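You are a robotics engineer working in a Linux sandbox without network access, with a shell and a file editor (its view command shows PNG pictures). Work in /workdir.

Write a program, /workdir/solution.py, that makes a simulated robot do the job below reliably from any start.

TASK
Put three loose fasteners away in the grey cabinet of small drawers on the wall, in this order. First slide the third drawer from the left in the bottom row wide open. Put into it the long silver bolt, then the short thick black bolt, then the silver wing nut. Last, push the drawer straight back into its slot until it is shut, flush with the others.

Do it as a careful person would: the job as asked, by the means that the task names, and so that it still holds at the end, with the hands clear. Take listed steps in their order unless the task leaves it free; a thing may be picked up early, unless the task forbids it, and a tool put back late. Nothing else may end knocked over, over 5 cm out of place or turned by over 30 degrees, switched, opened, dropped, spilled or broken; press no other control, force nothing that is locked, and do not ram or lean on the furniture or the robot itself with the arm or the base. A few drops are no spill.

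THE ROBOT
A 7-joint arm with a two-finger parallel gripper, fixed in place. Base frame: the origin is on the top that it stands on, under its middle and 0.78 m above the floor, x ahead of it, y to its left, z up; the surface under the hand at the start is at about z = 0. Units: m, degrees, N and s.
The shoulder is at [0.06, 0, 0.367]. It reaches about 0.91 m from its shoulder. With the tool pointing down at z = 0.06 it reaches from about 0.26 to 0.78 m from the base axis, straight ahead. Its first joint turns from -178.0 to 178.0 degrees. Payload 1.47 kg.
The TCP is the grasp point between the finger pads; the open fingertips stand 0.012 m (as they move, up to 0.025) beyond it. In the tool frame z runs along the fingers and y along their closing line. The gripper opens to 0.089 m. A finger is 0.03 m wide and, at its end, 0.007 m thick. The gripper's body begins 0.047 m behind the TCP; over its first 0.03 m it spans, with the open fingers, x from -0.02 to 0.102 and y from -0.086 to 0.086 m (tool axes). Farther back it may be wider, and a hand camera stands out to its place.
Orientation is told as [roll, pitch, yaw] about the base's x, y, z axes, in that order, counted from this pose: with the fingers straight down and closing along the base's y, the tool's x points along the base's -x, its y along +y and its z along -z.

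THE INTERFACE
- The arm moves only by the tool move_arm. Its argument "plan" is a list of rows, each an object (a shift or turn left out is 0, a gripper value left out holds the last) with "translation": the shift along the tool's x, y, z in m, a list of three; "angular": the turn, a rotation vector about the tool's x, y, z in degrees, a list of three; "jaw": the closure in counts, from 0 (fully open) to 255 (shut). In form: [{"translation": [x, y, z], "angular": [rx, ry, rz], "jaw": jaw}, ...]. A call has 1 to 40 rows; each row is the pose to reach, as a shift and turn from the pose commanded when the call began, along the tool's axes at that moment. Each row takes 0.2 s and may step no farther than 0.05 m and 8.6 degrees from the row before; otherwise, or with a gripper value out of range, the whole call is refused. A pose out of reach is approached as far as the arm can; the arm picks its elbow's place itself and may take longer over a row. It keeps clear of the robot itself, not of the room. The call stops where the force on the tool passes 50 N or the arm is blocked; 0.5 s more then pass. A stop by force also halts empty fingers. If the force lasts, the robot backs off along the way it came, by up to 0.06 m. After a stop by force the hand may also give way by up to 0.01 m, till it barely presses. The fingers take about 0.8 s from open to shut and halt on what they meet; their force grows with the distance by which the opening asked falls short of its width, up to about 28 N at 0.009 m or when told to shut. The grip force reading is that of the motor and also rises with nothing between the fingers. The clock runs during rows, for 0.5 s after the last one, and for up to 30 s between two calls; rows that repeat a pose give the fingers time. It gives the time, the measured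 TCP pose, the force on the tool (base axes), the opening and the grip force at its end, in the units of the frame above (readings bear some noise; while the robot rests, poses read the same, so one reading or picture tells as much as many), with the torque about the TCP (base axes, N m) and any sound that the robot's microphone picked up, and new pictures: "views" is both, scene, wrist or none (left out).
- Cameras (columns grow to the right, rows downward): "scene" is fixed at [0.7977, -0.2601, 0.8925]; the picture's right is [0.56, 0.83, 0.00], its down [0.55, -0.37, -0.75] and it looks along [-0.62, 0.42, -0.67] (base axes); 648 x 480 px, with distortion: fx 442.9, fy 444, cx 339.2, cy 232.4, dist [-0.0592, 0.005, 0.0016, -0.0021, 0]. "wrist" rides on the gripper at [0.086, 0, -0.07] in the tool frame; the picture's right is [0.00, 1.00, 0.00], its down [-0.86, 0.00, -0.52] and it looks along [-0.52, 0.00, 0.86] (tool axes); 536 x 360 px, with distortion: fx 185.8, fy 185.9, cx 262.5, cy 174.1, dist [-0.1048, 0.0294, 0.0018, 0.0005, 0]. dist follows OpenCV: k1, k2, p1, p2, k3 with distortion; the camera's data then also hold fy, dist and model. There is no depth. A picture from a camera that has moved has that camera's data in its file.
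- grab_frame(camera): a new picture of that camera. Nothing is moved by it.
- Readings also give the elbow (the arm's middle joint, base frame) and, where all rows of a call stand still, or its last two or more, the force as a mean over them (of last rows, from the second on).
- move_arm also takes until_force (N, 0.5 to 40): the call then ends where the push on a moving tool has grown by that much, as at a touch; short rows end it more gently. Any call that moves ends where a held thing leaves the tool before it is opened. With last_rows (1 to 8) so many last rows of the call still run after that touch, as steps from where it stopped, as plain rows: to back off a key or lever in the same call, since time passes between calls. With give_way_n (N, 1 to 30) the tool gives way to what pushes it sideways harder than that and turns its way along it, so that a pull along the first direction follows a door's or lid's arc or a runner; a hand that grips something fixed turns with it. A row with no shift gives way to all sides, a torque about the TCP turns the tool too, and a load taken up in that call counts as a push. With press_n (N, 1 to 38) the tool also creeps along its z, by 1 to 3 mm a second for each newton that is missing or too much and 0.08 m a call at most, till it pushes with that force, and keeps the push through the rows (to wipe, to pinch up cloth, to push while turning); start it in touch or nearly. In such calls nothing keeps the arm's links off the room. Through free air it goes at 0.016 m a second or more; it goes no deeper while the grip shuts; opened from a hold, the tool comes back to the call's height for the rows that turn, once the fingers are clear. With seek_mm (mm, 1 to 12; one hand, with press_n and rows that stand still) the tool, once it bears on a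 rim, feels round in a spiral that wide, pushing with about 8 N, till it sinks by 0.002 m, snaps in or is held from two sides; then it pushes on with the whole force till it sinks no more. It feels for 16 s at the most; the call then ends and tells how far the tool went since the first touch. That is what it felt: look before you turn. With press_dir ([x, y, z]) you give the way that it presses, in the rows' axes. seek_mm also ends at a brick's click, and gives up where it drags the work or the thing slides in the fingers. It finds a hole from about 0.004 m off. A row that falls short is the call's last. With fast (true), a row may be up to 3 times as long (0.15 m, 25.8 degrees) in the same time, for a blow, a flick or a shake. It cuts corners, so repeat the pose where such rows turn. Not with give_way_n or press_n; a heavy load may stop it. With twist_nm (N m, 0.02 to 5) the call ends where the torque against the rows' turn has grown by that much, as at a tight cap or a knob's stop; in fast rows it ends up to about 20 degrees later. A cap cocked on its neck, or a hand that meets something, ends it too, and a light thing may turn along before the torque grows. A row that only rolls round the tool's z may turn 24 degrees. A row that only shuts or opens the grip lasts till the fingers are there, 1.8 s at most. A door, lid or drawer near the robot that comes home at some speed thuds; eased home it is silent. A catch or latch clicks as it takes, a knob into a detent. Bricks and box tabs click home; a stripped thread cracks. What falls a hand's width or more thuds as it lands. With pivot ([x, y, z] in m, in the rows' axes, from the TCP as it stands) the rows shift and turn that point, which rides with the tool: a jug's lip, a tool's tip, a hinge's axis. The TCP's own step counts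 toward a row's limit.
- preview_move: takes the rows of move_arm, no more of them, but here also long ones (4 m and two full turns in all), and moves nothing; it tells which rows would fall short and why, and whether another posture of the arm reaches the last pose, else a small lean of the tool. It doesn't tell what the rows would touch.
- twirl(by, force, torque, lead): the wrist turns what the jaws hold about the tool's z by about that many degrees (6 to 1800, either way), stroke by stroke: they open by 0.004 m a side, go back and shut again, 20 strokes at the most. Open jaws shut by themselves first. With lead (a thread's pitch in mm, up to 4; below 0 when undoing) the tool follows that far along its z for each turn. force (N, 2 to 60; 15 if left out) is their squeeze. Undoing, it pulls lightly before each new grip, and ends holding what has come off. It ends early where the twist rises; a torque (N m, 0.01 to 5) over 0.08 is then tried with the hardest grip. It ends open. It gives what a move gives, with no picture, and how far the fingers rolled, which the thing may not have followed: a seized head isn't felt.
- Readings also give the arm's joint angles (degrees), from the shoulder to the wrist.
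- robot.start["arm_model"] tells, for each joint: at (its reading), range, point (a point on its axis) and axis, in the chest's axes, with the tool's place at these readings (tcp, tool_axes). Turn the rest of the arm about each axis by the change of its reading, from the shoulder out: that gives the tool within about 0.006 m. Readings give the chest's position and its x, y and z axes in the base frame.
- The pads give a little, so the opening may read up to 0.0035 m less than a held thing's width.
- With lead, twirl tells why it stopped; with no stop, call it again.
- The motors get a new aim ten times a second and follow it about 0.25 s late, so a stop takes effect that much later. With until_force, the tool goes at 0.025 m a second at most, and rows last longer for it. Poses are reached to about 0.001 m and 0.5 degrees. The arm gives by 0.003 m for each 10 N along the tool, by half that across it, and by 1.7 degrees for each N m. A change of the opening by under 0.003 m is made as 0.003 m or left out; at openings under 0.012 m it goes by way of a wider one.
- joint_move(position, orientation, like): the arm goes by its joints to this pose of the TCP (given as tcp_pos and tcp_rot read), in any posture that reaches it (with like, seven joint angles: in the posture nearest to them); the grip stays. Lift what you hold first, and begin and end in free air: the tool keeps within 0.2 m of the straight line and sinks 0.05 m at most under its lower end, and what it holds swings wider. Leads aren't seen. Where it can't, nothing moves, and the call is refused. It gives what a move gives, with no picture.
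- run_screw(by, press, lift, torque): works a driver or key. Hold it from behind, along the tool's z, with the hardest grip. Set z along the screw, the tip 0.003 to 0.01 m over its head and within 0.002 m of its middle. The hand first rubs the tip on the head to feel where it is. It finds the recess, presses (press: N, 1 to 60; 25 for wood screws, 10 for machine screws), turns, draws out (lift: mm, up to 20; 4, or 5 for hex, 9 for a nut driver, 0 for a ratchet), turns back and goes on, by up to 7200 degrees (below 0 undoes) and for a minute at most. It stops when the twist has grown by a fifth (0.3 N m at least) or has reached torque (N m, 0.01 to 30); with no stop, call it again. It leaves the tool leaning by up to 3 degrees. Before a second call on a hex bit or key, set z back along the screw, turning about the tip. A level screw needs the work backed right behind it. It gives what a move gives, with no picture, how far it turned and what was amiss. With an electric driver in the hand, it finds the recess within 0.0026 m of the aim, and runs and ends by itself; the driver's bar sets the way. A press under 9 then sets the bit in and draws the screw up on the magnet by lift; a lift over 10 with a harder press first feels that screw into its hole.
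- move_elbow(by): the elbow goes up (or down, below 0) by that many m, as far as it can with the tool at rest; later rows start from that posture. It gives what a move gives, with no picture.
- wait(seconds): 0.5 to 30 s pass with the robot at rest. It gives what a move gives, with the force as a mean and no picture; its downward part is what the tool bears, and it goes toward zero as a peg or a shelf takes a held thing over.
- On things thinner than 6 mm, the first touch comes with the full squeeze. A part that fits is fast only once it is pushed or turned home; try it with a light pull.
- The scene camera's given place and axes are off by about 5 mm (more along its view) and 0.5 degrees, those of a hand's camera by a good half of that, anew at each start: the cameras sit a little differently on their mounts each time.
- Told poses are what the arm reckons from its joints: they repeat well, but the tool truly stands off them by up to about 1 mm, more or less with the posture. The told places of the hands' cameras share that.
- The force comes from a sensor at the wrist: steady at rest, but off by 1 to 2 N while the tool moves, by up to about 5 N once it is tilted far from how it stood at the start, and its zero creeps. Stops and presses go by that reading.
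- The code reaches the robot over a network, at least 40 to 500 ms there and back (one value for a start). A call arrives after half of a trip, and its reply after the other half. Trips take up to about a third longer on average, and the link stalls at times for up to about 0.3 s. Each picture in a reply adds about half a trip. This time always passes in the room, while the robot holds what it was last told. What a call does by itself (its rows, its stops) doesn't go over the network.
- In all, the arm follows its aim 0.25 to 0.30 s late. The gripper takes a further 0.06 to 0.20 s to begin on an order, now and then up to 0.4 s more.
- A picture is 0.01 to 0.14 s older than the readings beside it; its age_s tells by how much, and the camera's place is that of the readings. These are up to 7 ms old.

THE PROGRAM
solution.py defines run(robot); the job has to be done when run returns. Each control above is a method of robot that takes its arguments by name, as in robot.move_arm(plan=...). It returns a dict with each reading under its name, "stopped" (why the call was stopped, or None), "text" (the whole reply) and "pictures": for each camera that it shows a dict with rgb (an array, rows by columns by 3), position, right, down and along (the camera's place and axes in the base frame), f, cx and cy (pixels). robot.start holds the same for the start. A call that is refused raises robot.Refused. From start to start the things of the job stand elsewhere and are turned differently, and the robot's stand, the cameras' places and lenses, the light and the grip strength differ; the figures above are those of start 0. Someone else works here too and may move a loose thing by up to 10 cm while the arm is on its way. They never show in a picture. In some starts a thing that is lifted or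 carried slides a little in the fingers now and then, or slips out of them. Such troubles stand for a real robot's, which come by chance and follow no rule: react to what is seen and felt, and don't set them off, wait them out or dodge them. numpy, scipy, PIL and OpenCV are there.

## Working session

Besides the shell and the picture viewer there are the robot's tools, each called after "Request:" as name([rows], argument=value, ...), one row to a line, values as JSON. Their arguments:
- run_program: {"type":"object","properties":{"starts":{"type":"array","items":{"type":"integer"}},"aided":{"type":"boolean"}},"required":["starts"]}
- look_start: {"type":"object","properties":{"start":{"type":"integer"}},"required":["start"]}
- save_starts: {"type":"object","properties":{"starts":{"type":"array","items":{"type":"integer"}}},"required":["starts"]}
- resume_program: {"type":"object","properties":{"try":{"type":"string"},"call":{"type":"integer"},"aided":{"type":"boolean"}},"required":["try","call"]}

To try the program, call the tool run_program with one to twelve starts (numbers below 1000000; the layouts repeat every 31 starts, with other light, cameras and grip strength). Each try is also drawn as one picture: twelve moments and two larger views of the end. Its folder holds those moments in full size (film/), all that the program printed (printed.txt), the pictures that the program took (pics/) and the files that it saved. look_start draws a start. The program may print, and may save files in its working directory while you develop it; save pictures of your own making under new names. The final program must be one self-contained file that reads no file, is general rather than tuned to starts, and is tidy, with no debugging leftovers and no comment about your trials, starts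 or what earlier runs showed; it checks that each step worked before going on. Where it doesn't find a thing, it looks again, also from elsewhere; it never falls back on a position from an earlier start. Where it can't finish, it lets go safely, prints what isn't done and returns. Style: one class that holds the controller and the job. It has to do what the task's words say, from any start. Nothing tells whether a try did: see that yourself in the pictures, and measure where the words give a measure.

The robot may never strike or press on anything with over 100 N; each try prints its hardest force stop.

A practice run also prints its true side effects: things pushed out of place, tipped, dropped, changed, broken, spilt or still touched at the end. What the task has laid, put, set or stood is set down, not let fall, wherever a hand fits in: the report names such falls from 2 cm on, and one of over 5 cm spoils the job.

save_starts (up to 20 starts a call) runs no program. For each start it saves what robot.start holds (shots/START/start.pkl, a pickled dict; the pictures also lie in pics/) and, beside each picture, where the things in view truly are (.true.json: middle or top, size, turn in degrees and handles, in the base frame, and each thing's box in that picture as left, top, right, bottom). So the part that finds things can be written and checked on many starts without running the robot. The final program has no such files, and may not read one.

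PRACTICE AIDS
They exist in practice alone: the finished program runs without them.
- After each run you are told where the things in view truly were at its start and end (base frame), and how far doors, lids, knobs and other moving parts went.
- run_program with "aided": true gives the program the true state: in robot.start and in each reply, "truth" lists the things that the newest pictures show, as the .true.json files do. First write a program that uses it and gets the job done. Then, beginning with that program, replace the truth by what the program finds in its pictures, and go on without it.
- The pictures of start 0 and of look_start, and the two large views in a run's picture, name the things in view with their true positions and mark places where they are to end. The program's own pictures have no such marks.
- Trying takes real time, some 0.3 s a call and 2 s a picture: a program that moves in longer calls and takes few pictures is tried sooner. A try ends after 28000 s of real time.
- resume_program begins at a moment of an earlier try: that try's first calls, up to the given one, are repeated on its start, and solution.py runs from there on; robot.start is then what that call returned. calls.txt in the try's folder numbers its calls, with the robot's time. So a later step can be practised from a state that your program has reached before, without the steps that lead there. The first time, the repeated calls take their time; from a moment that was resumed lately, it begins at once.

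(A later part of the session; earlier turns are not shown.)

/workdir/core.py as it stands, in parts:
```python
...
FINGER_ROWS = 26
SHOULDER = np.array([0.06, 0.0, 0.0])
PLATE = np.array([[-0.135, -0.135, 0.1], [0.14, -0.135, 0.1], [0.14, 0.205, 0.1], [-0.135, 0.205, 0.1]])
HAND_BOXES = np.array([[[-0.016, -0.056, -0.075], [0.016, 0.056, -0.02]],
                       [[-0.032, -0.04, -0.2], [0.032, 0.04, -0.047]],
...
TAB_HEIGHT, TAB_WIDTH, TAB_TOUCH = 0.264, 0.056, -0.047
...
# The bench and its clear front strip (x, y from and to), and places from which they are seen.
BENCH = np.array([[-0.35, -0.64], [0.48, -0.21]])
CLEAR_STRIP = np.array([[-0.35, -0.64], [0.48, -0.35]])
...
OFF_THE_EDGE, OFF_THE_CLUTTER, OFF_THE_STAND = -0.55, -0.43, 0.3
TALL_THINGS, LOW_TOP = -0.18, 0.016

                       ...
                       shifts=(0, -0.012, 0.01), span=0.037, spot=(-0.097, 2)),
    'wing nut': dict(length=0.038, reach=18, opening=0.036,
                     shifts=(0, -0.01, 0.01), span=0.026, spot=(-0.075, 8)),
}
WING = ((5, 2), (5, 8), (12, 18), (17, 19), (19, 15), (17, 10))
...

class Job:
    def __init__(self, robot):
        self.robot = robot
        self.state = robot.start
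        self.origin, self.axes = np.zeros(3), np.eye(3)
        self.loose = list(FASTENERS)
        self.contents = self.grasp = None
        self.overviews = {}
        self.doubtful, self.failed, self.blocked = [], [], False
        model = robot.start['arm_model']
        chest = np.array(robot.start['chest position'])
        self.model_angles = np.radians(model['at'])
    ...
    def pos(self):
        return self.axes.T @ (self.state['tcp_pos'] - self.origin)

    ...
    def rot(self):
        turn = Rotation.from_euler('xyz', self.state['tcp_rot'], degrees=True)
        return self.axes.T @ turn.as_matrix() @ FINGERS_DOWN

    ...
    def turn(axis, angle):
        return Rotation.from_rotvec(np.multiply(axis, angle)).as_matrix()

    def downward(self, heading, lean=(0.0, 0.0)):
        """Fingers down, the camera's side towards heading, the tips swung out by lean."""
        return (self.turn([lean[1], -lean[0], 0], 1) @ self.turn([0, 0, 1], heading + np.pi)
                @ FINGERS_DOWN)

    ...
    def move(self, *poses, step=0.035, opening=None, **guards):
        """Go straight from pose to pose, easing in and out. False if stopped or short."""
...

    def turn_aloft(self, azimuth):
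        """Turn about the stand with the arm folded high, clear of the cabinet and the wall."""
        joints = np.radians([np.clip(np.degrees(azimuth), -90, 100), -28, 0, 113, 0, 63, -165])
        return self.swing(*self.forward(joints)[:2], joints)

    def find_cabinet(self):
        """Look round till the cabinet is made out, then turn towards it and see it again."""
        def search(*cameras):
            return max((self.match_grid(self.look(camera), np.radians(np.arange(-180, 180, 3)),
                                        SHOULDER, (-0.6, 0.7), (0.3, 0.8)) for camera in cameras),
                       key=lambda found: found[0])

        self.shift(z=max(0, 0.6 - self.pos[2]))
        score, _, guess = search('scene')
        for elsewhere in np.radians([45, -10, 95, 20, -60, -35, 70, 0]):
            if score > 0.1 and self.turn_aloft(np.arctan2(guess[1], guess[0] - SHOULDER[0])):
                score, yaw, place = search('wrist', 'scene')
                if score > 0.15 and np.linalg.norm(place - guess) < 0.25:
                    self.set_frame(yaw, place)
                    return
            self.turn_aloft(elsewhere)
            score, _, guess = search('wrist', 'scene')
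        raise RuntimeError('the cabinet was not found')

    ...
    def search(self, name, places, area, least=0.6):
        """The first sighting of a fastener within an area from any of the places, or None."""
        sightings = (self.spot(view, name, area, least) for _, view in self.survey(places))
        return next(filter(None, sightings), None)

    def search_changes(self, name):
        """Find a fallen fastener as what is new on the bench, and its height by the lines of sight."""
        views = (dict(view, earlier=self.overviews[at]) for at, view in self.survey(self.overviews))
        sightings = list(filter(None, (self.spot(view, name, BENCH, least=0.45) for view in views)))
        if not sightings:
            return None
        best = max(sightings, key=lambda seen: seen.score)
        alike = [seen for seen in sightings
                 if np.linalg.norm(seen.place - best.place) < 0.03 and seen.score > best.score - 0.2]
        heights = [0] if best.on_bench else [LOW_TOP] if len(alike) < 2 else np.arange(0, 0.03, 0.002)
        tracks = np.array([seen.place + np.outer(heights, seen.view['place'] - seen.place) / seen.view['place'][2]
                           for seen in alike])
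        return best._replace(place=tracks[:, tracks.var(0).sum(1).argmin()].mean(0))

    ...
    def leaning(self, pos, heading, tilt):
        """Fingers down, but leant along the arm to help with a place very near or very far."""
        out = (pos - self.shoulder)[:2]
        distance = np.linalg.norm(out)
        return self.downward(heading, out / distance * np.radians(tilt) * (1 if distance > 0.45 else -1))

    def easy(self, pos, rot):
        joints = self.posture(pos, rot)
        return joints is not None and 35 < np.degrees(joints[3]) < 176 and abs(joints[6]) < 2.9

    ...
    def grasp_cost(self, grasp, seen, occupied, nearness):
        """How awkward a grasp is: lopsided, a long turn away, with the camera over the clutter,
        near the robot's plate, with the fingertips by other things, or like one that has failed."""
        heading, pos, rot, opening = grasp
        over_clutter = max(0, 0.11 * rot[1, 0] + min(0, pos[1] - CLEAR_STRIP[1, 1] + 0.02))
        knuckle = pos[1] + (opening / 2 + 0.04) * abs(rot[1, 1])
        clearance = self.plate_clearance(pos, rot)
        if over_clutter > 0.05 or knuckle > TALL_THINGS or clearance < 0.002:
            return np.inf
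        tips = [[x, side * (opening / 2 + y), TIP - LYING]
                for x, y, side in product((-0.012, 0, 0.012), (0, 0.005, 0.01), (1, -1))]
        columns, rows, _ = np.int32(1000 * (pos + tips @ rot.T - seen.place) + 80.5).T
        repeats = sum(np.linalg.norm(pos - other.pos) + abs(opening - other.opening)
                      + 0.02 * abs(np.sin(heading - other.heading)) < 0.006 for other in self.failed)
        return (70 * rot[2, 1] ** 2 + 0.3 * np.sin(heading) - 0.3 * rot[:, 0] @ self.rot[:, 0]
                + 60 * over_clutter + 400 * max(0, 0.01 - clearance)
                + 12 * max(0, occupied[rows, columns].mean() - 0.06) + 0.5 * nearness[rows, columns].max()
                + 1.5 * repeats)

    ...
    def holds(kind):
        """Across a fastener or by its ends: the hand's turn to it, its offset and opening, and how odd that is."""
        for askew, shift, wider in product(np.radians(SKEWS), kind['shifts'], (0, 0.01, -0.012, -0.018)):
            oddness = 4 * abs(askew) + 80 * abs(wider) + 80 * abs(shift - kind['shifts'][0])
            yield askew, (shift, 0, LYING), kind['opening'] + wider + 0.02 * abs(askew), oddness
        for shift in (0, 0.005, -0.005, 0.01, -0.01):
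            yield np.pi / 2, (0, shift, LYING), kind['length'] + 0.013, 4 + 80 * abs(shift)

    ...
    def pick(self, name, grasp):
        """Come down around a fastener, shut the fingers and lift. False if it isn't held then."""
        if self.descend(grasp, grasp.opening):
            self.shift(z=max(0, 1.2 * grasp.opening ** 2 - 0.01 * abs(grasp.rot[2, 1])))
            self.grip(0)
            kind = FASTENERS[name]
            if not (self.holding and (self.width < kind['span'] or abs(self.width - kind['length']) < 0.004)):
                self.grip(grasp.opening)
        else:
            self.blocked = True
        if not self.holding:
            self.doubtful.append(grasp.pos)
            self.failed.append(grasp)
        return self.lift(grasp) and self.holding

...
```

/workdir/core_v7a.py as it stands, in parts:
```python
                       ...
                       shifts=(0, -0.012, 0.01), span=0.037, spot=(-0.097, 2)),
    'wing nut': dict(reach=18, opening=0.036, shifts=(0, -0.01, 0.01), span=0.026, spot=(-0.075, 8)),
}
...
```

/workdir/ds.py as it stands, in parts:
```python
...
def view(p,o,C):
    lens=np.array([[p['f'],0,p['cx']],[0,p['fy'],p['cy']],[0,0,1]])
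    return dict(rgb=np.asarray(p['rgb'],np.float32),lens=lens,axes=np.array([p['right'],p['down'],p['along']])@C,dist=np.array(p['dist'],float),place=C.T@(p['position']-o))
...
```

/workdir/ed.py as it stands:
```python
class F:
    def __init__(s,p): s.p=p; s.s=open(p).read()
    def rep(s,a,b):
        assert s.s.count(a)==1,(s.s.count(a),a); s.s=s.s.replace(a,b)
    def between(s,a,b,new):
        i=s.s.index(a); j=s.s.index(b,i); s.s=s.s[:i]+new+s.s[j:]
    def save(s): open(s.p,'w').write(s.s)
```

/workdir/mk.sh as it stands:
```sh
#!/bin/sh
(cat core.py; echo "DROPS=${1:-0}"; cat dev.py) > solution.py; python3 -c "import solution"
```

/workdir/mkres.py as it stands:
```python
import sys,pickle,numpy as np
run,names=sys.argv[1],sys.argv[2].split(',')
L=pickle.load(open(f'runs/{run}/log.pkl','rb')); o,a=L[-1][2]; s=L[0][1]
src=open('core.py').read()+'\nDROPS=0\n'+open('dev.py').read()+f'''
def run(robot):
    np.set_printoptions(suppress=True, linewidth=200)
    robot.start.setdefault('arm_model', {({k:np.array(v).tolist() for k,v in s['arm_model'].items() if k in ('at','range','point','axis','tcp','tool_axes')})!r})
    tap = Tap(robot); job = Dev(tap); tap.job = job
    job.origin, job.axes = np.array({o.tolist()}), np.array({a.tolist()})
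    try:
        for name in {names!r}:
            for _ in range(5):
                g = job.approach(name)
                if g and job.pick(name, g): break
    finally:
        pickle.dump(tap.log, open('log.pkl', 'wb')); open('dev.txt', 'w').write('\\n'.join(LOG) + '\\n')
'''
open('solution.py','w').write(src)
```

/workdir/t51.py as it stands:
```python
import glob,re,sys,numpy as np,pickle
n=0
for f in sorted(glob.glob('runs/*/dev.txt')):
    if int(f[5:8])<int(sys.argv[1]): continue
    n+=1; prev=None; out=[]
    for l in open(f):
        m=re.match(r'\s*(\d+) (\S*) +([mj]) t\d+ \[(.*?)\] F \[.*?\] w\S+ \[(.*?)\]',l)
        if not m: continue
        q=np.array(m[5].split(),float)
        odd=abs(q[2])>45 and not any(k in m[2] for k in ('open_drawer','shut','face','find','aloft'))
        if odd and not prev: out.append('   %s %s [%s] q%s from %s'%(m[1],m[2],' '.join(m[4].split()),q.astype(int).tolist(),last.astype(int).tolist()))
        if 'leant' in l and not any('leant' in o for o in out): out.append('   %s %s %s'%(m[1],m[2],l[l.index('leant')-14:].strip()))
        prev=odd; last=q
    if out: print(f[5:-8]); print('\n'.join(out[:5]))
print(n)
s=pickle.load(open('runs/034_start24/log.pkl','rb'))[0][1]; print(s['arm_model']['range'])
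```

View /workdir/v/a.png

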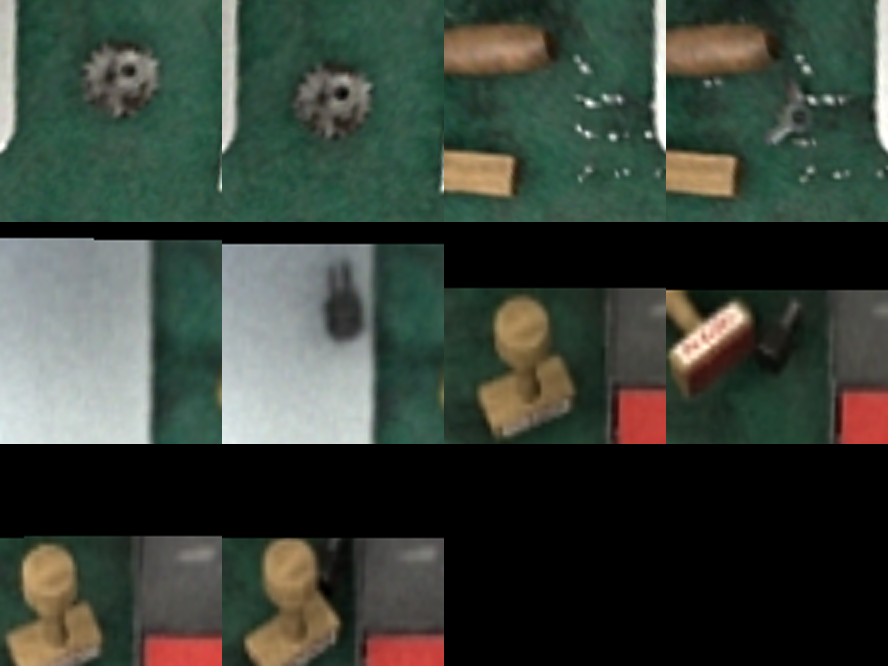

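```bash
cd /workdir && cat > edit14.py <<'E'
from ed import F
f=F('core.py')
f.rep('''BENCH = np.array([[-0.35, -0.64], [0.48, -0.21]])''','''BENCH = np.array([[-0.35, -0.64], [0.48, -0.17]])''')
f.rep('''TALL_THINGS, LOW_TOP = -0.18, 0.016''','''TALL_THINGS, LOW_TOP = -0.152, 0.016''')
f.rep('''    'wing nut': dict(length=0.038, reach=18, opening=0.036,
                     shifts=(0, -0.01, 0.01), span=0.026, spot=(-0.075, 8)),''','''    'wing nut': dict(reach=18, opening=0.036, shifts=(0, -0.01, 0.01), span=0.026, spot=(-0.075, 8)),''')
f.rep('''        self.shift(z=max(0, 0.6 - self.pos[2]))
        score, _, guess = search('scene')''','''        self.rise()
        score, _, guess = search('scene')''')
f.rep('''    def turn_aloft(self, azimuth):
        """Turn about the stand with the arm folded high, clear of the cabinet and the wall."""
        joints = np.radians([np.clip(np.degrees(azimuth), -90, 100), -28, 0, 113, 0, 63, -165])
''','''    def rise(self):
        """Go up over the cabinet's height, and away from the stand's post if the arm is near it."""
        out = self.pos - SHOULDER
        excess = np.clip(np.arctan2(out[1], out[0]) - AZIMUTHS[1], 0, 0.25)
        out = self.turn([0, 0, 1], -excess) @ out
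        self.move((SHOULDER + np.maximum(out, [-np.inf, -np.inf, 0.6]), self.rot))

    def turn_aloft(self, azimuth):
        """Turn about the stand with the arm folded high, clear of the cabinet and the wall."""
        joints = np.r_[np.clip(azimuth, *AZIMUTHS), np.radians([-28, 0, 113, 0, 63, -165])]
''')
f.rep('''SHOULDER = np.array([0.06, 0.0, 0.0])
''','''SHOULDER = np.array([0.06, 0.0, 0.0])
AZIMUTHS = np.radians([-90, 100])
''')
f.between('''        best = max(sightings, key=lambda seen: seen.score)
        alike''','''        heights = [0] if best''','''        groups = ([other for other in sightings if np.linalg.norm(other.place - seen.place) < 0.03]
                  for seen in sightings)
        group = max(groups, key=lambda group: sum(seen.score - 0.3 for seen in group))
        best = max(group, key=lambda seen: seen.score)
        alike = [seen for seen in group if seen.score > best.score - 0.2]
''')
f.between('''        """Fingers down, but leant along the arm''','''    def easy(''','''        """Fingers down, but leant along the arm for a very near or far place, or back from tall things."""
        out = (pos - self.shoulder)[:2]
        distance = np.linalg.norm(out)
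        way = [0, 1] if pos[1] > TALL_THINGS - 0.07 else out / distance * (1 if distance > 0.45 else -1)
        return self.downward(heading, np.multiply(way, np.radians(tilt)))

''')
f.rep('''        knuckle = pos[1] + (opening / 2 + 0.04) * abs(rot[1, 1])
''','''        farthest = pos[1] + max(0.057, opening / 2 + 0.04) - 0.06 * rot[1, 2]
''')
f.rep('knuckle > TALL_THINGS','farthest > TALL_THINGS')
f.rep('''        """Across a fastener or by its ends: the hand's turn to it, its offset and opening, and how odd that is."""''',
'''        """Across a fastener, or a bolt by its ends: the hand's turn, offset and opening, and their oddness."""''')
f.rep('''        for shift in (0, 0.005, -0.005, 0.01, -0.01):
            yield''','''        if 'length' in kind:
            for shift in (0, 0.005, -0.005, 0.01, -0.01):
                yield''')
f.rep('''            if not (self.holding and (self.width < kind['span'] or abs(self.width - kind['length']) < 0.004)):
''','''            fits = self.width < kind['span'] or abs(self.width - kind.get('length', 0)) < 0.004
            if not (self.holding and fits):
''')
f.save()
E
python3 edit14.py && python3 t50.py && grep -n "DROP" runs/035_start6/dev.txt runs/035_start26/dev.txt && grep -B1 -A2 "DROP black" runs/035_start6/dev.txt runs/035_start26/dev.txt | cut -c1-110; python3 mkres.py 035_start6 'black bolt'
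```

```text
033_start18 long bolt [-168. -529.    0.] True | h297 o71 t29 lop0.19 c10; h297 o71 t29 lop0.19 c10; h342 o52 t35 lop-0.21 c7; 
033_start21 long bolt [ -38. -311.   16.] False | h234 o46 t0 lop0.00 c171; h189 o52 t0 lop0.00 c182; h249 o41 t0 lop0.00 c174; 
033_start9 long bolt [ -33. -284.   16.] False | h234 o18 t0 lop0.00 c264; h234 o24 t4 lop-0.03 c259; h234 o18 t0 lop0.00 c264; 
033_start22 black bolt [-134. -227.   16.] False | h252 o44 t0 lop0.00 c192; h252 o54 t0 lop0.00 c192; h252 o44 t0 lop0.00 c195; 
033_start27 long bolt [  10. -299.    0.] True | h354 o71 t0 lop0.00 c334; h354 o71 t4 lop-0.03 c322; h354 o71 t0 lop0.00 c334; 
033_start26 long bolt [   5. -222.    0.] True | h264 o18 t0 lop0.00 c246; h264 o18 t0 lop0.00 c253; h264 o18 t0 lop0.00 c240; 
033_start26 wing nut [ 110. -321.    0.] False | h267 o51 t0 lop0.00 c311; h252 o46 t0 lop0.00 c289; h282 o36 t0 lop0.00 c312; 
030_start21 black bolt [ 172. -248.    0.] True | h21 o70 t0 lop0.00 c416; h21 o60 t0 lop0.00 c416; h21 o70 t0 lop0.00 c416; 
033_start16 wing nut [  27. -263.    0.] True | h9 o41 t0 lop0.00 c337; h9 o41 t0 lop0.00 c337; h24 o46 t0 lop0.00 c335; 
033_start21 wing nut [ 135. -322.    0.] False | h270 o36 t0 lop0.00 c349; h270 o46 t0 lop0.00 c349; h270 o24 t0 lop0.00 c349; 
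runs/035_start6/dev.txt:64:    DROP long bolt [  29. -304.  299.]
runs/035_start6/dev.txt:153:    DROP black bolt [ -44. -326.  264.]
runs/035_start26/dev.txt:67:    DROP long bolt [  -2. -271.  316.]
runs/035_start26/dev.txt:119:    DROP black bolt [  60. -288.  285.]
runs/035_start6/dev.txt-137 carry                    w t284 [ -42.6 -325.5  263.6] F [ 0.3 -0.1  0.5] w50.3 [ 
runs/035_start6/dev.txt:    DROP black bolt [ -44. -326.  264.]
runs/035_start6/dev.txt-138 search>grip              m t285 [ -42.6 -325.5  263.5] F [0.3 0.  0.6] w88.7 [ 72 
runs/035_start6/dev.txt-139 approach>search          j t288 [  79.7 -489.   250.4] F [0.5 0.1 0.4] w88.7 [ 55 
--
runs/035_start26/dev.txt-105 carry                    w t235 [  60.3 -287.3  285.1] F [-0.1  0.4  0.2] w50.3 [
runs/035_start26/dev.txt:    DROP black bolt [  60. -288.  285.]
runs/035_start26/dev.txt-106 search>grip              m t237 [  60.3 -287.3  285.1] F [-0.1  0.4 -0.1] w88.7 [
runs/035_start26/dev.txt-107 approach>search          j t239 [  79.9 -490.6  250. ] F [-0.   0.3  0.3] w88.7 [
```

```bash
cd /workdir && cp core.py core_v7e.py && ./mk.sh "(1,1,1)" && echo ok
```

```text
ok
```

Request:
run_program(starts=[6,27,26,22,17], aided=true)

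```text
start 6: the program ran to its end; ended at 342 s after 161 calls; force stops 0; side effects: none; picture: runs/037_start6/film.png
truly, at the start (base frame, m): bottom third small parts cabinet drawer middle [-0.058, 0.792, 0.249], slid to 0.0 (shut 0.0, open 0.125); bolt middle [0.526, 0.458, 0.009], turned 63.0 degrees; black bolt middle [0.234, 0.353, 0.008], turned 28.0 degrees; wing nut middle [0.505, 0.529, 0.01], turned -102.0 degrees; top left small parts cabinet drawer middle [-0.195, 0.654, 0.468], slid to 0.0 (shut 0.0, open 0.125); drill lever middle [-0.099, 0.375, 0.263], turned to -0.0 degrees (shut 0.0, open 72.0); second left small parts cabinet drawer middle [-0.195, 0.654, 0.395], slid to 0.0 (shut 0.0, open 0.125); third left small parts cabinet drawer middle [-0.195, 0.654, 0.322], slid to 0.0 (shut 0.0, open 0.125); top second small parts cabinet drawer middle [-0.127, 0.723, 0.468], slid to 0.0 (shut 0.0, open 0.125); second second small parts cabinet drawer middle [-0.127, 0.723, 0.395], slid to 0.0 (shut 0.0, open 0.125); drill switch middle [-0.134, 0.346, 0.192], turned to 0.0 degrees (shut 0.0, open 24.0); bottom left small parts cabinet drawer middle [-0.195, 0.654, 0.249], slid to 0.0 (shut 0.0, open 0.125); third second small parts cabinet drawer middle [-0.127, 0.723, 0.322], slid to 0.0 (shut 0.0, open 0.125); top third small parts cabinet drawer middle [-0.058, 0.792, 0.468], slid to 0.0 (shut 0.0, open 0.125); bottom second small parts cabinet drawer middle [-0.127, 0.723, 0.249], slid to 0.0 (shut 0.0, open 0.125); drill chuck middle [-0.156, 0.368, 0.117], turned to 0.0 degrees (shut 0.0, open 360.0)
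truly, at the end (base frame, m): bottom third small parts cabinet drawer middle [-0.058, 0.792, 0.249], slid to 0.0 (shut 0.0, open 0.125); black bolt middle [-0.032, 0.766, 0.24], turned -46.0 degrees; second third small parts cabinet drawer middle [-0.058, 0.792, 0.395], slid to 0.0 (shut 0.0, open 0.125); third third small parts cabinet drawer middle [-0.058, 0.792, 0.322], slid to 0.0 (shut 0.0, open 0.125); bath lid middle [0.119, 0.815, 0.196], turned 45.0 degrees; second right small parts cabinet drawer middle [0.01, 0.86, 0.395], slid to 0.0 (shut 0.0, open 0.125); second second small parts cabinet drawer middle [-0.127, 0.723, 0.395], slid to 0.0 (shut 0.0, open 0.125); third right small parts cabinet drawer middle [0.01, 0.86, 0.322], slid to 0.0 (shut 0.0, open 0.125); third second small parts cabinet drawer middle [-0.127, 0.723, 0.322], slid to 0.0 (shut 0.0, open 0.125); top third small parts cabinet drawer middle [-0.058, 0.792, 0.468], slid to 0.0 (shut 0.0, open 0.125); top right small parts cabinet drawer middle [0.01, 0.86, 0.468], slid to 0.0 (shut 0.0, open 0.125); top second small parts cabinet drawer middle [-0.127, 0.723, 0.468], slid to 0.0 (shut 0.0, open 0.125); bottom right small parts cabinet drawer middle [0.01, 0.86, 0.249], slid to 0.0 (shut 0.0, open 0.125); bottom second small parts cabinet drawer middle [-0.127, 0.723, 0.249], slid to 0.0 (shut 0.0, open 0.125); second left small parts cabinet drawer middle [-0.195, 0.654, 0.395], slid to 0.0 (shut 0.0, open 0.125); third left small parts cabinet drawer middle [-0.195, 0.654, 0.322], slid to 0.0 (shut 0.0, open 0.125)
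truly, parts that move: bottom third small parts cabinet drawer slides from 0 (shut) to 125 (open) mm: 0 at the start, 0 to 124.8 on the way, 0 at the end; top left small parts cabinet drawer slides from 0 (shut) to 125 (open) mm: 0 at the start, 0 to 0 on the way, 0 at the end; drill lever turns from 0 (shut) to 72 (open) degrees: -0 at the start, -0 to -0 on the way, -0 at the end; second left small parts cabinet drawer slides from 0 (shut) to 125 (open) mm: 0 at the start, 0 to 0 on the way, 0 at the end; third left small parts cabinet drawer slides from 0 (shut) to 125 (open) mm: 0 at the start, 0 to 0 on the way, 0 at the end; top second small parts cabinet drawer slides from 0 (shut) to 125 (open) mm: 0 at the start, 0 to 0 on the way, 0 at the end; second second small parts cabinet drawer slides from 0 (shut) to 125 (open) mm: 0 at the start, 0 to 0 on the way, 0 at the end; drill switch turns from 0 (shut) to 24 (open) degrees: 0 at the start, 0 to 0 on the way, 0 at the end

start 27: the program ran to its end; ended at 392 s after 201 calls; force stops 0; side effects: big bolt was dropped, not set down; wing nut was dropped, not set down; hex bolt was dropped, not set down; picture: runs/037_start27/film.png
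truly, at the start (base frame, m): bottom third small parts cabinet drawer middle [0.518, 0.551, 0.249], slid to 0.0 (shut 0.0, open 0.125); bolt middle [0.529, 0.069, 0.009], turned -64.0 degrees; black bolt middle [0.595, 0.059, 0.008], turned -89.0 degrees; wing nut middle [0.606, -0.055, 0.01], turned -75.0 degrees; drill lever middle [0.195, 0.286, 0.263], turned to -0.0 degrees (shut 0.0, open 72.0)
truly, at the end (base frame, m): bottom third small parts cabinet drawer middle [0.518, 0.551, 0.249], slid to 0.0 (shut 0.0, open 0.125); black bolt middle [0.519, 0.514, 0.24], turned -86.0 degrees; second third small parts cabinet drawer middle [0.518, 0.551, 0.395], slid to 0.0 (shut 0.0, open 0.125); third third small parts cabinet drawer middle [0.518, 0.551, 0.322], slid to 0.0 (shut 0.0, open 0.125); bath lid middle [0.66, 0.442, 0.196], turned 0.0 degrees; second second small parts cabinet drawer middle [0.421, 0.551, 0.395], slid to 0.0 (shut 0.0, open 0.125); third second small parts cabinet drawer middle [0.421, 0.551, 0.322], slid to 0.0 (shut 0.0, open 0.125); second right small parts cabinet drawer middle [0.615, 0.551, 0.395], slid to 0.0 (shut 0.0, open 0.125); third right small parts cabinet drawer middle [0.615, 0.551, 0.322], slid to 0.0 (shut 0.0, open 0.125); top third small parts cabinet drawer middle [0.518, 0.551, 0.468], slid to 0.0 (shut 0.0, open 0.125); top second small parts cabinet drawer middle [0.421, 0.551, 0.468], slid to 0.0 (shut 0.0, open 0.125); top right small parts cabinet drawer middle [0.615, 0.551, 0.468], slid to 0.0 (shut 0.0, open 0.125); bottom second small parts cabinet drawer middle [0.421, 0.551, 0.249], slid to 0.0 (shut 0.0, open 0.125); bottom right small parts cabinet drawer middle [0.615, 0.551, 0.249], slid to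 0.0 (shut 0.0, open 0.125); second left small parts cabinet drawer middle [0.324, 0.551, 0.395], slid to 0.0 (shut 0.0, open 0.125); third left small parts cabinet drawer middle [0.324, 0.551, 0.322], slid to 0.0 (shut 0.0, open 0.125)
truly, parts that move: bottom third small parts cabinet drawer slides from 0 (shut) to 125 (open) mm: 0 at the start, 0 to 124.8 on the way, 0 at the end; drill lever turns from 0 (shut) to 72 (open) degrees: -0 at the start, -0 to -0 on the way, -0 at the end; top left small parts cabinet drawer slides from 0 (shut) to 125 (open) mm: 0 at the start, 0 to 0 on the way, 0 at the end; top second small parts cabinet drawer slides from 0 (shut) to 125 (open) mm: 0 at the start, 0 to 0 on the way, 0 at the end; top third small parts cabinet drawer slides from 0 (shut) to 125 (open) mm: 0 at the start, 0 to 0 on the way, 0 at the end; second left small parts cabinet drawer slides from 0 (shut) to 125 (open) mm: 0 at the start, 0 to 0 on the way, 0 at the end; second second small parts cabinet drawer slides from 0 (shut) to 125 (open) mm: 0 at the start, 0 to 0 on the way, 0 at the end; second third small parts cabinet drawer slides from 0 (shut) to 125 (open) mm: 0 at the start, 0 to 0 on the way, 0 at the end

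start 26: the program ran to its end; ended at 260 s after 117 calls; force stops 0; side effects: none; picture: runs/037_start26/film.png
truly, at the start (base frame, m): bottom third small parts cabinet drawer middle [0.685, 0.094, 0.249], slid to 0.0 (shut 0.0, open 0.125); bolt middle [0.282, -0.264, 0.009], turned -19.0 degrees; bottom third small parts cabinet drawer inside top [0.687, 0.095, 0.232], turned -45.0 degrees; black bolt middle [0.494, -0.374, 0.008], turned -151.0 degrees; wing nut middle [0.529, -0.482, 0.01], turned -94.0 degrees
truly, at the end (base frame, m): bottom third small parts cabinet drawer middle [0.597, 0.006, 0.249], slid to 0.1246 (shut 0.0, open 0.125); bolt middle [0.625, 0.038, 0.237], turned -123.0 degrees; bottom third small parts cabinet drawer inside top [0.599, 0.007, 0.232], turned -45.0 degrees; black bolt middle [0.618, -0.131, 0.016], turned -98.0 degrees; wing nut middle [0.529, -0.482, 0.01], turned -94.0 degrees; digital scale tare button middle [0.381, -0.156, 0.019], slid to -0.0 (shut 0.0, open 0.002); steel gear middle [0.454, -0.202, 0.009], turned -45.0 degrees; job card middle [0.523, -0.304, 0.001], turned -51.0 degrees; brass pulley middle [0.506, -0.152, 0.011], turned -45.0 degrees; inspection stamp middle [0.585, -0.202, 0.031], turned -29.0 degrees; measuring jug middle [0.66, -0.418, 0.065], turned -95.0 degrees; ink pad middle [0.645, -0.256, 0.008], turned -45.0 degrees; digital scale middle [0.403, -0.056, 0.009], turned -45.0 degrees; ultrasonic bath timer knob middle [0.664, -0.175, 0.032], turned to 0.0 degrees (shut 0.0, open 270.0)
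truly, parts that move: bottom third small parts cabinet drawer slides from 0 (shut) to 125 (open) mm: 0 at the start, 0 to 124.8 on the way, 124.6 at the end; top second small parts cabinet drawer slides from 0 (shut) to 125 (open) mm: 0 at the start, 0 to 0 on the way, 0 at the end; top left small parts cabinet drawer slides from 0 (shut) to 125 (open) mm: 0 at the start, 0 to 0 on the way, 0 at the end; top third small parts cabinet drawer slides from 0 (shut) to 125 (open) mm: 0 at the start, 0 to 0 on the way, 0 at the end; second second small parts cabinet drawer slides from 0 (shut) to 125 (open) mm: 0 at the start, 0 to 0 on the way, 0 at the end; second left small parts cabinet drawer slides from 0 (shut) to 125 (open) mm: 0 at the start, 0 to 0 on the way, 0 at the end; second third small parts cabinet drawer slides from 0 (shut) to 125 (open) mm: 0 at the start, 0 to 0 on the way, 0 at the end; top right small parts cabinet drawer slides from 0 (shut) to 125 (open) mm: 0 at the start, 0 to 0 on the way, 0 at the end
Stopped: the black bolt was not found. Not done: put away the black bolt, put away the wing nut, shut the drawer.

start 22: the program ran to its end; ended at 498 s after 228 calls; force stops 0; side effects: wing nut was dropped, not set down; hex bolt was dropped, not set down; big bolt was dropped, not set down; picture: runs/037_start22/film.png
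truly, at the start (base frame, m): bottom third small parts cabinet drawer middle [0.519, 0.551, 0.249], slid to 0.0 (shut 0.0, open 0.125); bolt middle [0.38, -0.017, 0.009], turned -53.0 degrees; black bolt middle [0.421, -0.082, 0.008], turned -176.0 degrees; wing nut middle [0.753, -0.005, 0.01], turned 132.0 degrees; drill lever middle [0.195, 0.286, 0.263], turned to -0.0 degrees (shut 0.0, open 72.0); top left small parts cabinet drawer middle [0.324, 0.551, 0.468], slid to 0.0 (shut 0.0, open 0.125); top second small parts cabinet drawer middle [0.421, 0.551, 0.468], slid to 0.0 (shut 0.0, open 0.125)
truly, at the end (base frame, m): bottom third small parts cabinet drawer middle [0.519, 0.551, 0.249], slid to 0.0 (shut 0.0, open 0.125); black bolt middle [0.509, 0.524, 0.24], turned -74.0 degrees; second third small parts cabinet drawer middle [0.519, 0.551, 0.395], slid to 0.0 (shut 0.0, open 0.125); third third small parts cabinet drawer middle [0.519, 0.551, 0.322], slid to 0.0 (shut 0.0, open 0.125); bath lid middle [0.66, 0.442, 0.196], turned 0.0 degrees; second second small parts cabinet drawer middle [0.421, 0.551, 0.395], slid to 0.0 (shut 0.0, open 0.125); third second small parts cabinet drawer middle [0.421, 0.551, 0.322], slid to 0.0 (shut 0.0, open 0.125); second right small parts cabinet drawer middle [0.616, 0.551, 0.395], slid to 0.0 (shut 0.0, open 0.125); third right small parts cabinet drawer middle [0.616, 0.551, 0.322], slid to 0.0 (shut 0.0, open 0.125); top third small parts cabinet drawer middle [0.519, 0.551, 0.468], slid to 0.0 (shut 0.0, open 0.125); top second small parts cabinet drawer middle [0.421, 0.551, 0.468], slid to 0.0 (shut 0.0, open 0.125); top right small parts cabinet drawer middle [0.616, 0.551, 0.468], slid to 0.0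 (shut 0.0, open 0.125); bottom second small parts cabinet drawer middle [0.421, 0.551, 0.249], slid to 0.0 (shut 0.0, open 0.125); bottom right small parts cabinet drawer middle [0.616, 0.551, 0.249], slid to 0.0 (shut 0.0, open 0.125); second left small parts cabinet drawer middle [0.324, 0.551, 0.395], slid to 0.0 (shut 0.0, open 0.125); third left small parts cabinet drawer middle [0.324, 0.551, 0.322], slid to 0.0 (shut 0.0, open 0.125)
truly, parts that move: bottom third small parts cabinet drawer slides from 0 (shut) to 125 (open) mm: 0 at the start, 0 to 124.8 on the way, 0 at the end; drill lever turns from 0 (shut) to 72 (open) degrees: -0 at the start, -0 to -0 on the way, -0 at the end; top left small parts cabinet drawer slides from 0 (shut) to 125 (open) mm: 0 at the start, 0 to 0 on the way, 0 at the end; top second small parts cabinet drawer slides from 0 (shut) to 125 (open) mm: 0 at the start, 0 to 0 on the way, 0 at the end; second left small parts cabinet drawer slides from 0 (shut) to 125 (open) mm: 0 at the start, 0 to 0 on the way, 0 at the end; second second small parts cabinet drawer slides from 0 (shut) to 125 (open) mm: 0 at the start, 0 to 0 on the way, 0 at the end; top third small parts cabinet drawer slides from 0 (shut) to 125 (open) mm: 0 at the start, 0 to 0 on the way, 0 at the end; second third small parts cabinet drawer slides from 0 (shut) to 125 (open) mm: 0 at the start, 0 to 0 on the way, 0 at the end

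start 17: the program ran to its end; ended at 1050 s after 574 calls; force stops 0; side effects: wing nut was dropped, not set down; picture: runs/037_start17/film.png
truly, at the start (base frame, m): bottom third small parts cabinet drawer middle [0.418, 0.601, 0.249], slid to 0.0 (shut 0.0, open 0.125); bolt middle [0.35, -0.063, 0.009], turned -5.0 degrees; bottom third small parts cabinet drawer inside top [0.418, 0.602, 0.232], turned 0.0 degrees; black bolt middle [0.656, -0.072, 0.008], turned -28.0 degrees; wing nut middle [0.638, 0.11, 0.01], turned 3.0 degrees; drill lever middle [0.095, 0.336, 0.263], turned to -0.0 degrees (shut 0.0, open 72.0)
truly, at the end (base frame, m): bottom third small parts cabinet drawer middle [0.418, 0.477, 0.249], slid to 0.1238 (shut 0.0, open 0.125); bolt middle [0.42, 0.515, 0.24], turned -99.0 degrees; black bolt middle [0.42, 0.444, 0.24], turned -90.0 degrees; wing nut middle [0.457, 0.226, 0.014], turned -106.0 degrees; digital scale tare button middle [0.379, 0.209, 0.019], slid to -0.0 (shut 0.0, open 0.002); steel gear middle [0.449, 0.23, 0.009], turned -1.0 degrees; brass pulley middle [0.465, 0.3, 0.011], turned 0.0 degrees; inspection stamp middle [0.54, 0.32, 0.031], turned 23.0 degrees; job card middle [0.585, 0.205, 0.001], turned -5.0 degrees; digital scale middle [0.325, 0.295, 0.009], turned 0.0 degrees; ink pad middle [0.635, 0.325, 0.008], turned 0.0 degrees; ultrasonic bath timer knob middle [0.594, 0.396, 0.032], turned to 0.0 degrees (shut 0.0, open 270.0); bath lid middle [0.56, 0.492, 0.196], turned 0.0 degrees; measuring jug middle [0.762, 0.221, 0.065], turned -50.0 degrees; ultrasonic bath power button middle [0.654, 0.402, 0.026], slid to -0.0 (shut 0.0, open 0.002); ultrasonic bath middle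 [0.56, 0.492, 0.09], turned 0.0 degrees
truly, parts that move: bottom third small parts cabinet drawer slides from 0 (shut) to 125 (open) mm: 0 at the start, 0 to 124.8 on the way, 123.8 at the end; drill lever turns from 0 (shut) to 72 (open) degrees: -0 at the start, -0 to -0 on the way, -0 at the end; top second small parts cabinet drawer slides from 0 (shut) to 125 (open) mm: 0 at the start, 0 to 0 on the way, 0 at the end; top left small parts cabinet drawer slides from 0 (shut) to 125 (open) mm: 0 at the start, 0 to 0 on the way, 0 at the end; top third small parts cabinet drawer slides from 0 (shut) to 125 (open) mm: 0 at the start, 0 to 0 on the way, 0 at the end; second second small parts cabinet drawer slides from 0 (shut) to 125 (open) mm: 0 at the start, 0 to 0 on the way, 0 at the end; second left small parts cabinet drawer slides from 0 (shut) to 125 (open) mm: 0 at the start, 0 to 0 on the way, 0 at the end; second third small parts cabinet drawer slides from 0 (shut) to 125 (open) mm: 0 at the start, 0 to 0 on the way, 0 at the end
Stopped: the wing nut could not be put away. Not done: put away the wing nut, shut the drawer.
```

```bash
cd /workdir; python3 rep2.py 037 1100; python3 t51.py 37 | cut -c1-180; head -3 runs/037_start6/dev.txt | cut -c1-200
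```

```text
== 037_start17
gain0 l@36(-70,-595 h357 o24 z25 HELD9.5) 
 DROP@46 long bolt [ -12. -302. 306.] true [197, -366, 10] h-123 t2 l@62(184,-383 h258 o41 z26 HELD10.0) gain257 b@82(224,-597 h330 o26 z26 HELD18.7) 
 DROP@92 black bolt [ 35. -289. 314.] true [24, -347, 8] h-170 t60 b@108(16,-345 h189 o44 z24 HELD18.7) gain729 w@129(214,-423 h3 o36 z25 HELD12.5) 
 DROP@139 wing nut [ 72. -301. 280.] true [56, -303, 15] h-100 t90 w@155(54,-296 h225 o51 z23) w@178(52,-279 h261 o52 z23) true [58, -312, 15] h-88 t90 w@201(49,-324 h267 o62 z21) true [59, -312, 15] h-88 t90 w@224(51,-324 h270 o52 z23) true [60, -312, 15] h-89 t90 w@247(67,-308 h183 o62 z21) true [61, -309, 15] h-90 t90 w@270(68,-303 h186 o62 z21) true [60, -305, 15] h-90 t90 noCH w@314(63,-299 h186 o62 z21) true [59, -301, 15] h-93 t90 w@337(53,-274 h255 o52 z23) true [55, -307, 15] h-92 t90 w@360(62,-304 h180 o62 z21) true [55, -304, 15] h-95 t90 w@383(40,-316 h255 o52 z23) true [53, -304, 15] h-96 t90 w@406(51,-282 h240 o56 z22) true [46, -302, 15] h-92 t99 w@429(27,-283 h297 o46 z31) true [41, -315, 15] h-97 t90 w@452(19,-304 h15 o62 z21) tru

== 037_start22
gain0 l@33(-137,-503 h309 o36 z24 HELD9.5) 
 DROP@43 long bolt [ -69. -373. 247.] true [-49, -286, 25] h-161 t60 l@59(-38,-287 h228 o23 z43) true [-56, -296, 25] h-134 t60 l@88(-50,-302 h279 o52 z48) true [-54, -292, 25] h-106 t60 l@111(-45,-287 h258 o36 z42 HELD10.0) gain510 b@133(-99,-564 h3 o44 z24 HELD18.9) 
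 DROP@143 black bolt [ -24. -315. 298.] true [111, -360, 8] h-66 t180 b@159(112,-372 h243 o70 z19 HELD16.3) gain737 w@181(233,-488 h309 o36 z24 HELD12.4) 
 DROP@191 wing nut [ 78. -323. 280.] true [77, -323, 10] h76 t0 w@207(74,-333 h300 o52 z23 HELD13.9) gain589

== 037_start26
gain0 l@36(-25,-466 h207 o36 z24 HELD9.5) 
 DROP@46 long bolt [ -4. -274. 316.] true [92, -226, 6] h-59 t120 l@62(102,-246 h255 o34 z25 HELD9.5) gain360 b@84(195,-397 h255 o44 z24 HELD18.7) 
 DROP@94 black bolt [ 60. -288. 285.] true [111, -138, 16] h-53 t90 noCH

== 037_start27
gain0 l@40(12,-416 h297 o36 z24 HELD9.6) 
 DROP@50 long bolt [ 3. -284. 297.] true [126, -273, 8] h11 t60 l@66(149,-273 h6 o18 z41) l@94(142,-275 h6 o18 z27 HELD9.9) gain389 b@114(76,-426 h273 o44 z23 HELD18.9) 
 DROP@124 black bolt [ 20. -288. 294.] b@129(-72,-509 h321 o44 z23 HELD18.9) gain773 w@150(87,-538 h285 o36 z24 HELD12.5) 
 DROP@160 wing nut [ 17. -297. 308.] true [16, -297, 10] h-63 t0 w@176(17,-298 h339 o52 z22 HELD13.6) gain664

== 037_start6
gain0 l@33(191,-576 h198 o36 z25 HELD9.7) SLIP@42 carry>carry [112.8 -423.8 228.5] l@46(162,-487 h345 o36 z24 HELD10.1) gain510 b@67(-106,-446 h348 o44 z24 HELD19.2) 
 DROP@77 black bolt [ -44. -326. 264.] true [20, -314, 8] h-53 t180 b@93(16,-299 h357 o60 z21 HELD19.2) gain735 w@113(218,-513 h216 o36 z24 HELD12.3) 
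 DROP@123 wing nut [ 56. -311. 295.] SLIP@136 pick>lift [35.3 -492.3 138.6] w@128(36,-492 h270 o36 z24) w@140(36,-478 h273 o36 z24 HELD12.3) gain579
5
[[-175.0, 175.0], [-116.0, 118.0], [-175.0, 175.0], [-3.0, 181.0], [-175.0, 175.0], [-95.0, 178.0], [-175.0, 175.0]]
  1 find_cabinet>rise        m t2 [-26.3 477.1 599.5] F [0.3 0.2 0.1] w88.7 [ 95  15   8  50  -2 114 -78] g0  
    GRID 0.36 err [ 19.5 -19.2] yaw 0.00
  3 find_cabinet>turn_aloft  j t12 [ 35.6 437.8 588.3] F [-0.1  1.2  0.1] w88.7 [  92  -28    0  113    0   63 -165] g0  
```

```bash
cd /workdir && awk 'length>110{print FILENAME":"NR": "length": "$0}' core.py; python3 - <<'E'
import ast,re
s=open('/workdir/core.py').read(); t=ast.parse(s)
names=[n.id for a in t.body if isinstance(a,ast.Assign) for tg in a.targets for n in ast.walk(tg) if isinstance(n,ast.Name)]
names+=[f.name for c in t.body if isinstance(c,ast.ClassDef) for f in c.body if isinstance(f,ast.FunctionDef)]
names+=[a.asname or a.name for i in t.body if isinstance(i,(ast.Import,ast.ImportFrom)) for a in i.names]
print([n for n in names if len(re.findall(r'\b%s\b'%n,s))<2])
E
sed -n 14,60p core.py
```

```text
core.py:553: 114:         tracks = np.array([seen.place + np.outer(heights, seen.view['place'] - seen.place) / seen.view['place'][2]
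core.py:626: 111:         """Across a fastener, or a bolt by its ends: the hand's turn, offset and opening, and their oddness."""
['__init__']
from scipy.spatial.transform import Rotation, Slerp

# The hand and the robot's stand (base frame).
FINGERS_DOWN = np.diag([-1.0, 1.0, -1.0])
FULL_OPENING = 0.0888
TIP = 0.025
FINGER_ROWS = 26
SHOULDER = np.array([0.06, 0.0, 0.0])
AZIMUTHS = np.radians([-90, 100])
PLATE = np.array([[-0.135, -0.135, 0.1], [0.14, -0.135, 0.1], [0.14, 0.205, 0.1], [-0.135, 0.205, 0.1]])
HAND_BOXES = np.array([[[-0.016, -0.056, -0.075], [0.016, 0.056, -0.02]],
                       [[-0.032, -0.04, -0.2], [0.032, 0.04, -0.047]],
                       [[-0.057, -0.02, -0.13], [0.108, 0.02, -0.06]]])
TILTS = (0, 4, 8, 12, 17, 23, 29, 35)
SKEWS = (0, 15, -15, 30, -30, 45, -45)

# The cabinet: four by four drawers, each with a flat tab.
COLUMN, ROW, LOWEST_SHELF = 0.097, 0.073, 0.219
TARGET_COLUMN = 2
TAB_HEIGHT, TAB_WIDTH, TAB_TOUCH = 0.264, 0.056, -0.047
TRAVEL, DRAWER_FLOOR = 0.125, 0.232

# The bench and its clear front strip (x, y from and to), and places from which they are seen.
BENCH = np.array([[-0.35, -0.64], [0.48, -0.17]])
CLEAR_STRIP = np.array([[-0.35, -0.64], [0.48, -0.35]])
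SURVEYS = ((0.08, -0.49, 0.25), (0.26, -0.47, 0.2), (-0.08, -0.47, 0.2))
OVERVIEWS = ((-0.06, -0.32, 0.25), (0.14, -0.32, 0.25), (0.08, -0.49, 0.25))

# The height of a lying fastener's middle; the open part of the bench (y from and to, and distance
# from the shoulder); the y at which tall things begin, and the usual height of the low ones.
LYING = 0.008
OFF_THE_EDGE, OFF_THE_CLUTTER, OFF_THE_STAND = -0.55, -0.43, 0.3
TALL_THINGS, LOW_TOP = -0.152, 0.016

# rods: from, to, radius and corners along the fastener's heading (mm); reach: how far its middle
# may lie from its most striking part (mm); opening and shifts: how wide and where along it the
# fingers come down; span: the widest grip that goes into the drawer; spot: y and lean of the hand
# where it is set down in the drawer.
FASTENERS = {
    'long bolt': dict(length=0.058, rods=((-29, -22, 8, 6), (-22, 29, 4.3, 10)), reach=30, opening=0.036,
                      shifts=(0.005, -0.004, 0.014, 0.022), span=0.016, spot=(-0.046, 16)),
    'black bolt': dict(length=0.032, rods=((-16, 0, 9.5, 6), (0, 16, 5.7, 10)), reach=18, opening=0.044,
                       shifts=(0, -0.012, 0.01), span=0.037, spot=(-0.097, 2)),
    'wing nut': dict(reach=18, opening=0.036, shifts=(0, -0.01, 0.01), span=0.026, spot=(-0.075, 8)),
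}
WING = ((5, 2), (5, 8), (12, 18), (17, 19), (19, 15), (17, 10))
```

```bash
cd /workdir && cat > edit15.py <<'E'
from ed import F
f=F('core.py')
f.between('''        tracks = np.array([seen.place + np.outer''','''        return best._replace(place''','''        sights = [(seen.view['place'] - seen.place) / seen.view['place'][2] for seen in alike]
        tracks = np.array([seen.place + np.outer(heights, sight) for seen, sight in zip(alike, sights)])
''')
f.rep('''        """Across a fastener, or a bolt by its ends: the hand's turn, offset and opening, and their oddness."""''',
'''        """Ways across a fastener, or by a bolt's ends: turn, offset, opening and how odd that is."""''')
f.rep('''# The hand and the robot's stand (base frame).
FINGERS_DOWN = np.diag([-1.0, 1.0, -1.0])
FULL_OPENING = 0.0888
TIP = 0.025
FINGER_ROWS = 26
SHOULDER = np.array([0.06, 0.0, 0.0])
AZIMUTHS = np.radians([-90, 100])
PLATE = np.array([[-0.135, -0.135, 0.1], [0.14, -0.135, 0.1], [0.14, 0.205, 0.1], [-0.135, 0.205, 0.1]])
HAND_BOXES = np.array([[[-0.016, -0.056, -0.075], [0.016, 0.056, -0.02]],
                       [[-0.032, -0.04, -0.2], [0.032, 0.04, -0.047]],
                       [[-0.057, -0.02, -0.13], [0.108, 0.02, -0.06]]])
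TILTS = (0, 4, 8, 12, 17, 23, 29, 35)
SKEWS = (0, 15, -15, 30, -30, 45, -45)
''','''# The hand: how far the shut fingertips stand beyond the TCP, the picture row (from the middle) at
# which the fingers begin, its bulk in tool axes, and the leans and turns tried for a grasp (degrees).
FINGERS_DOWN = np.diag([-1.0, 1.0, -1.0])
FULL_OPENING, TIP, FINGER_ROWS = 0.0888, 0.025, 26
HAND_BOXES = np.array([[[-0.016, -0.056, -0.075], [0.016, 0.056, -0.02]],
                       [[-0.032, -0.04, -0.2], [0.032, 0.04, -0.047]],
                       [[-0.057, -0.02, -0.13], [0.108, 0.02, -0.06]]])
TILTS = (0, 4, 8, 12, 17, 23, 29, 35)
SKEWS = (0, 15, -15, 30, -30, 45, -45)

# The robot's stand (base frame): the first joint's axis, its free range, and the plate's corners.
SHOULDER = np.array([0.06, 0.0, 0.0])
AZIMUTHS = np.radians([-90, 100])
PLATE = np.array([[-0.135, -0.135, 0.1], [0.14, -0.135, 0.1], [0.14, 0.205, 0.1], [-0.135, 0.205, 0.1]])
''')
f.rep('''# The cabinet: four by four drawers, each with a flat tab.
''','''# The cabinet: four by four drawers, each with a flat tab that the shut fingers meet at TAB_TOUCH.
''')
f.rep('''# fingers come down; span: the widest grip that goes into the drawer; spot: y and lean of the hand
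# where it is set down in the drawer.
''','''# fingers come down; span: the widest grip that goes into the drawer; spot: y and lean of the hand
# where it is set down in the drawer. WING is the outline of one of the nut's wings (mm).
''')
f.rep('''class Job:
    def __init__''','''class Job:
    """The arm's controller and the job's steps."""

    def __init__''')
f.save()
E
python3 edit15.py && python3 t50.py | head -3 && cp core.py core_v8.py && cp core.py solution.py && python3 -c "import solution" && awk 'length>110' core.py; python3 -c "
for l in (3,18,24,25,20,21,22,26,27,29,30,6): print(l, l+31*7, end='; ')"
```

```text
033_start18 long bolt [-168. -529.    0.] True | h297 o71 t29 lop0.19 c10; h297 o71 t29 lop0.19 c10; h342 o52 t35 lop-0.21 c7; 
033_start21 long bolt [ -38. -311.   16.] False | h234 o46 t0 lop0.00 c171; h189 o52 t0 lop0.00 c182; h249 o41 t0 lop0.00 c174; 
033_start9 long bolt [ -33. -284.   16.] False | h234 o18 t0 lop0.00 c264; h234 o24 t4 lop-0.03 c259; h234 o18 t0 lop0.00 c264; 
3 220; 18 235; 24 241; 25 242; 20 237; 21 238; 22 239; 26 243; 27 244; 29 246; 30 247; 6 223; 
```

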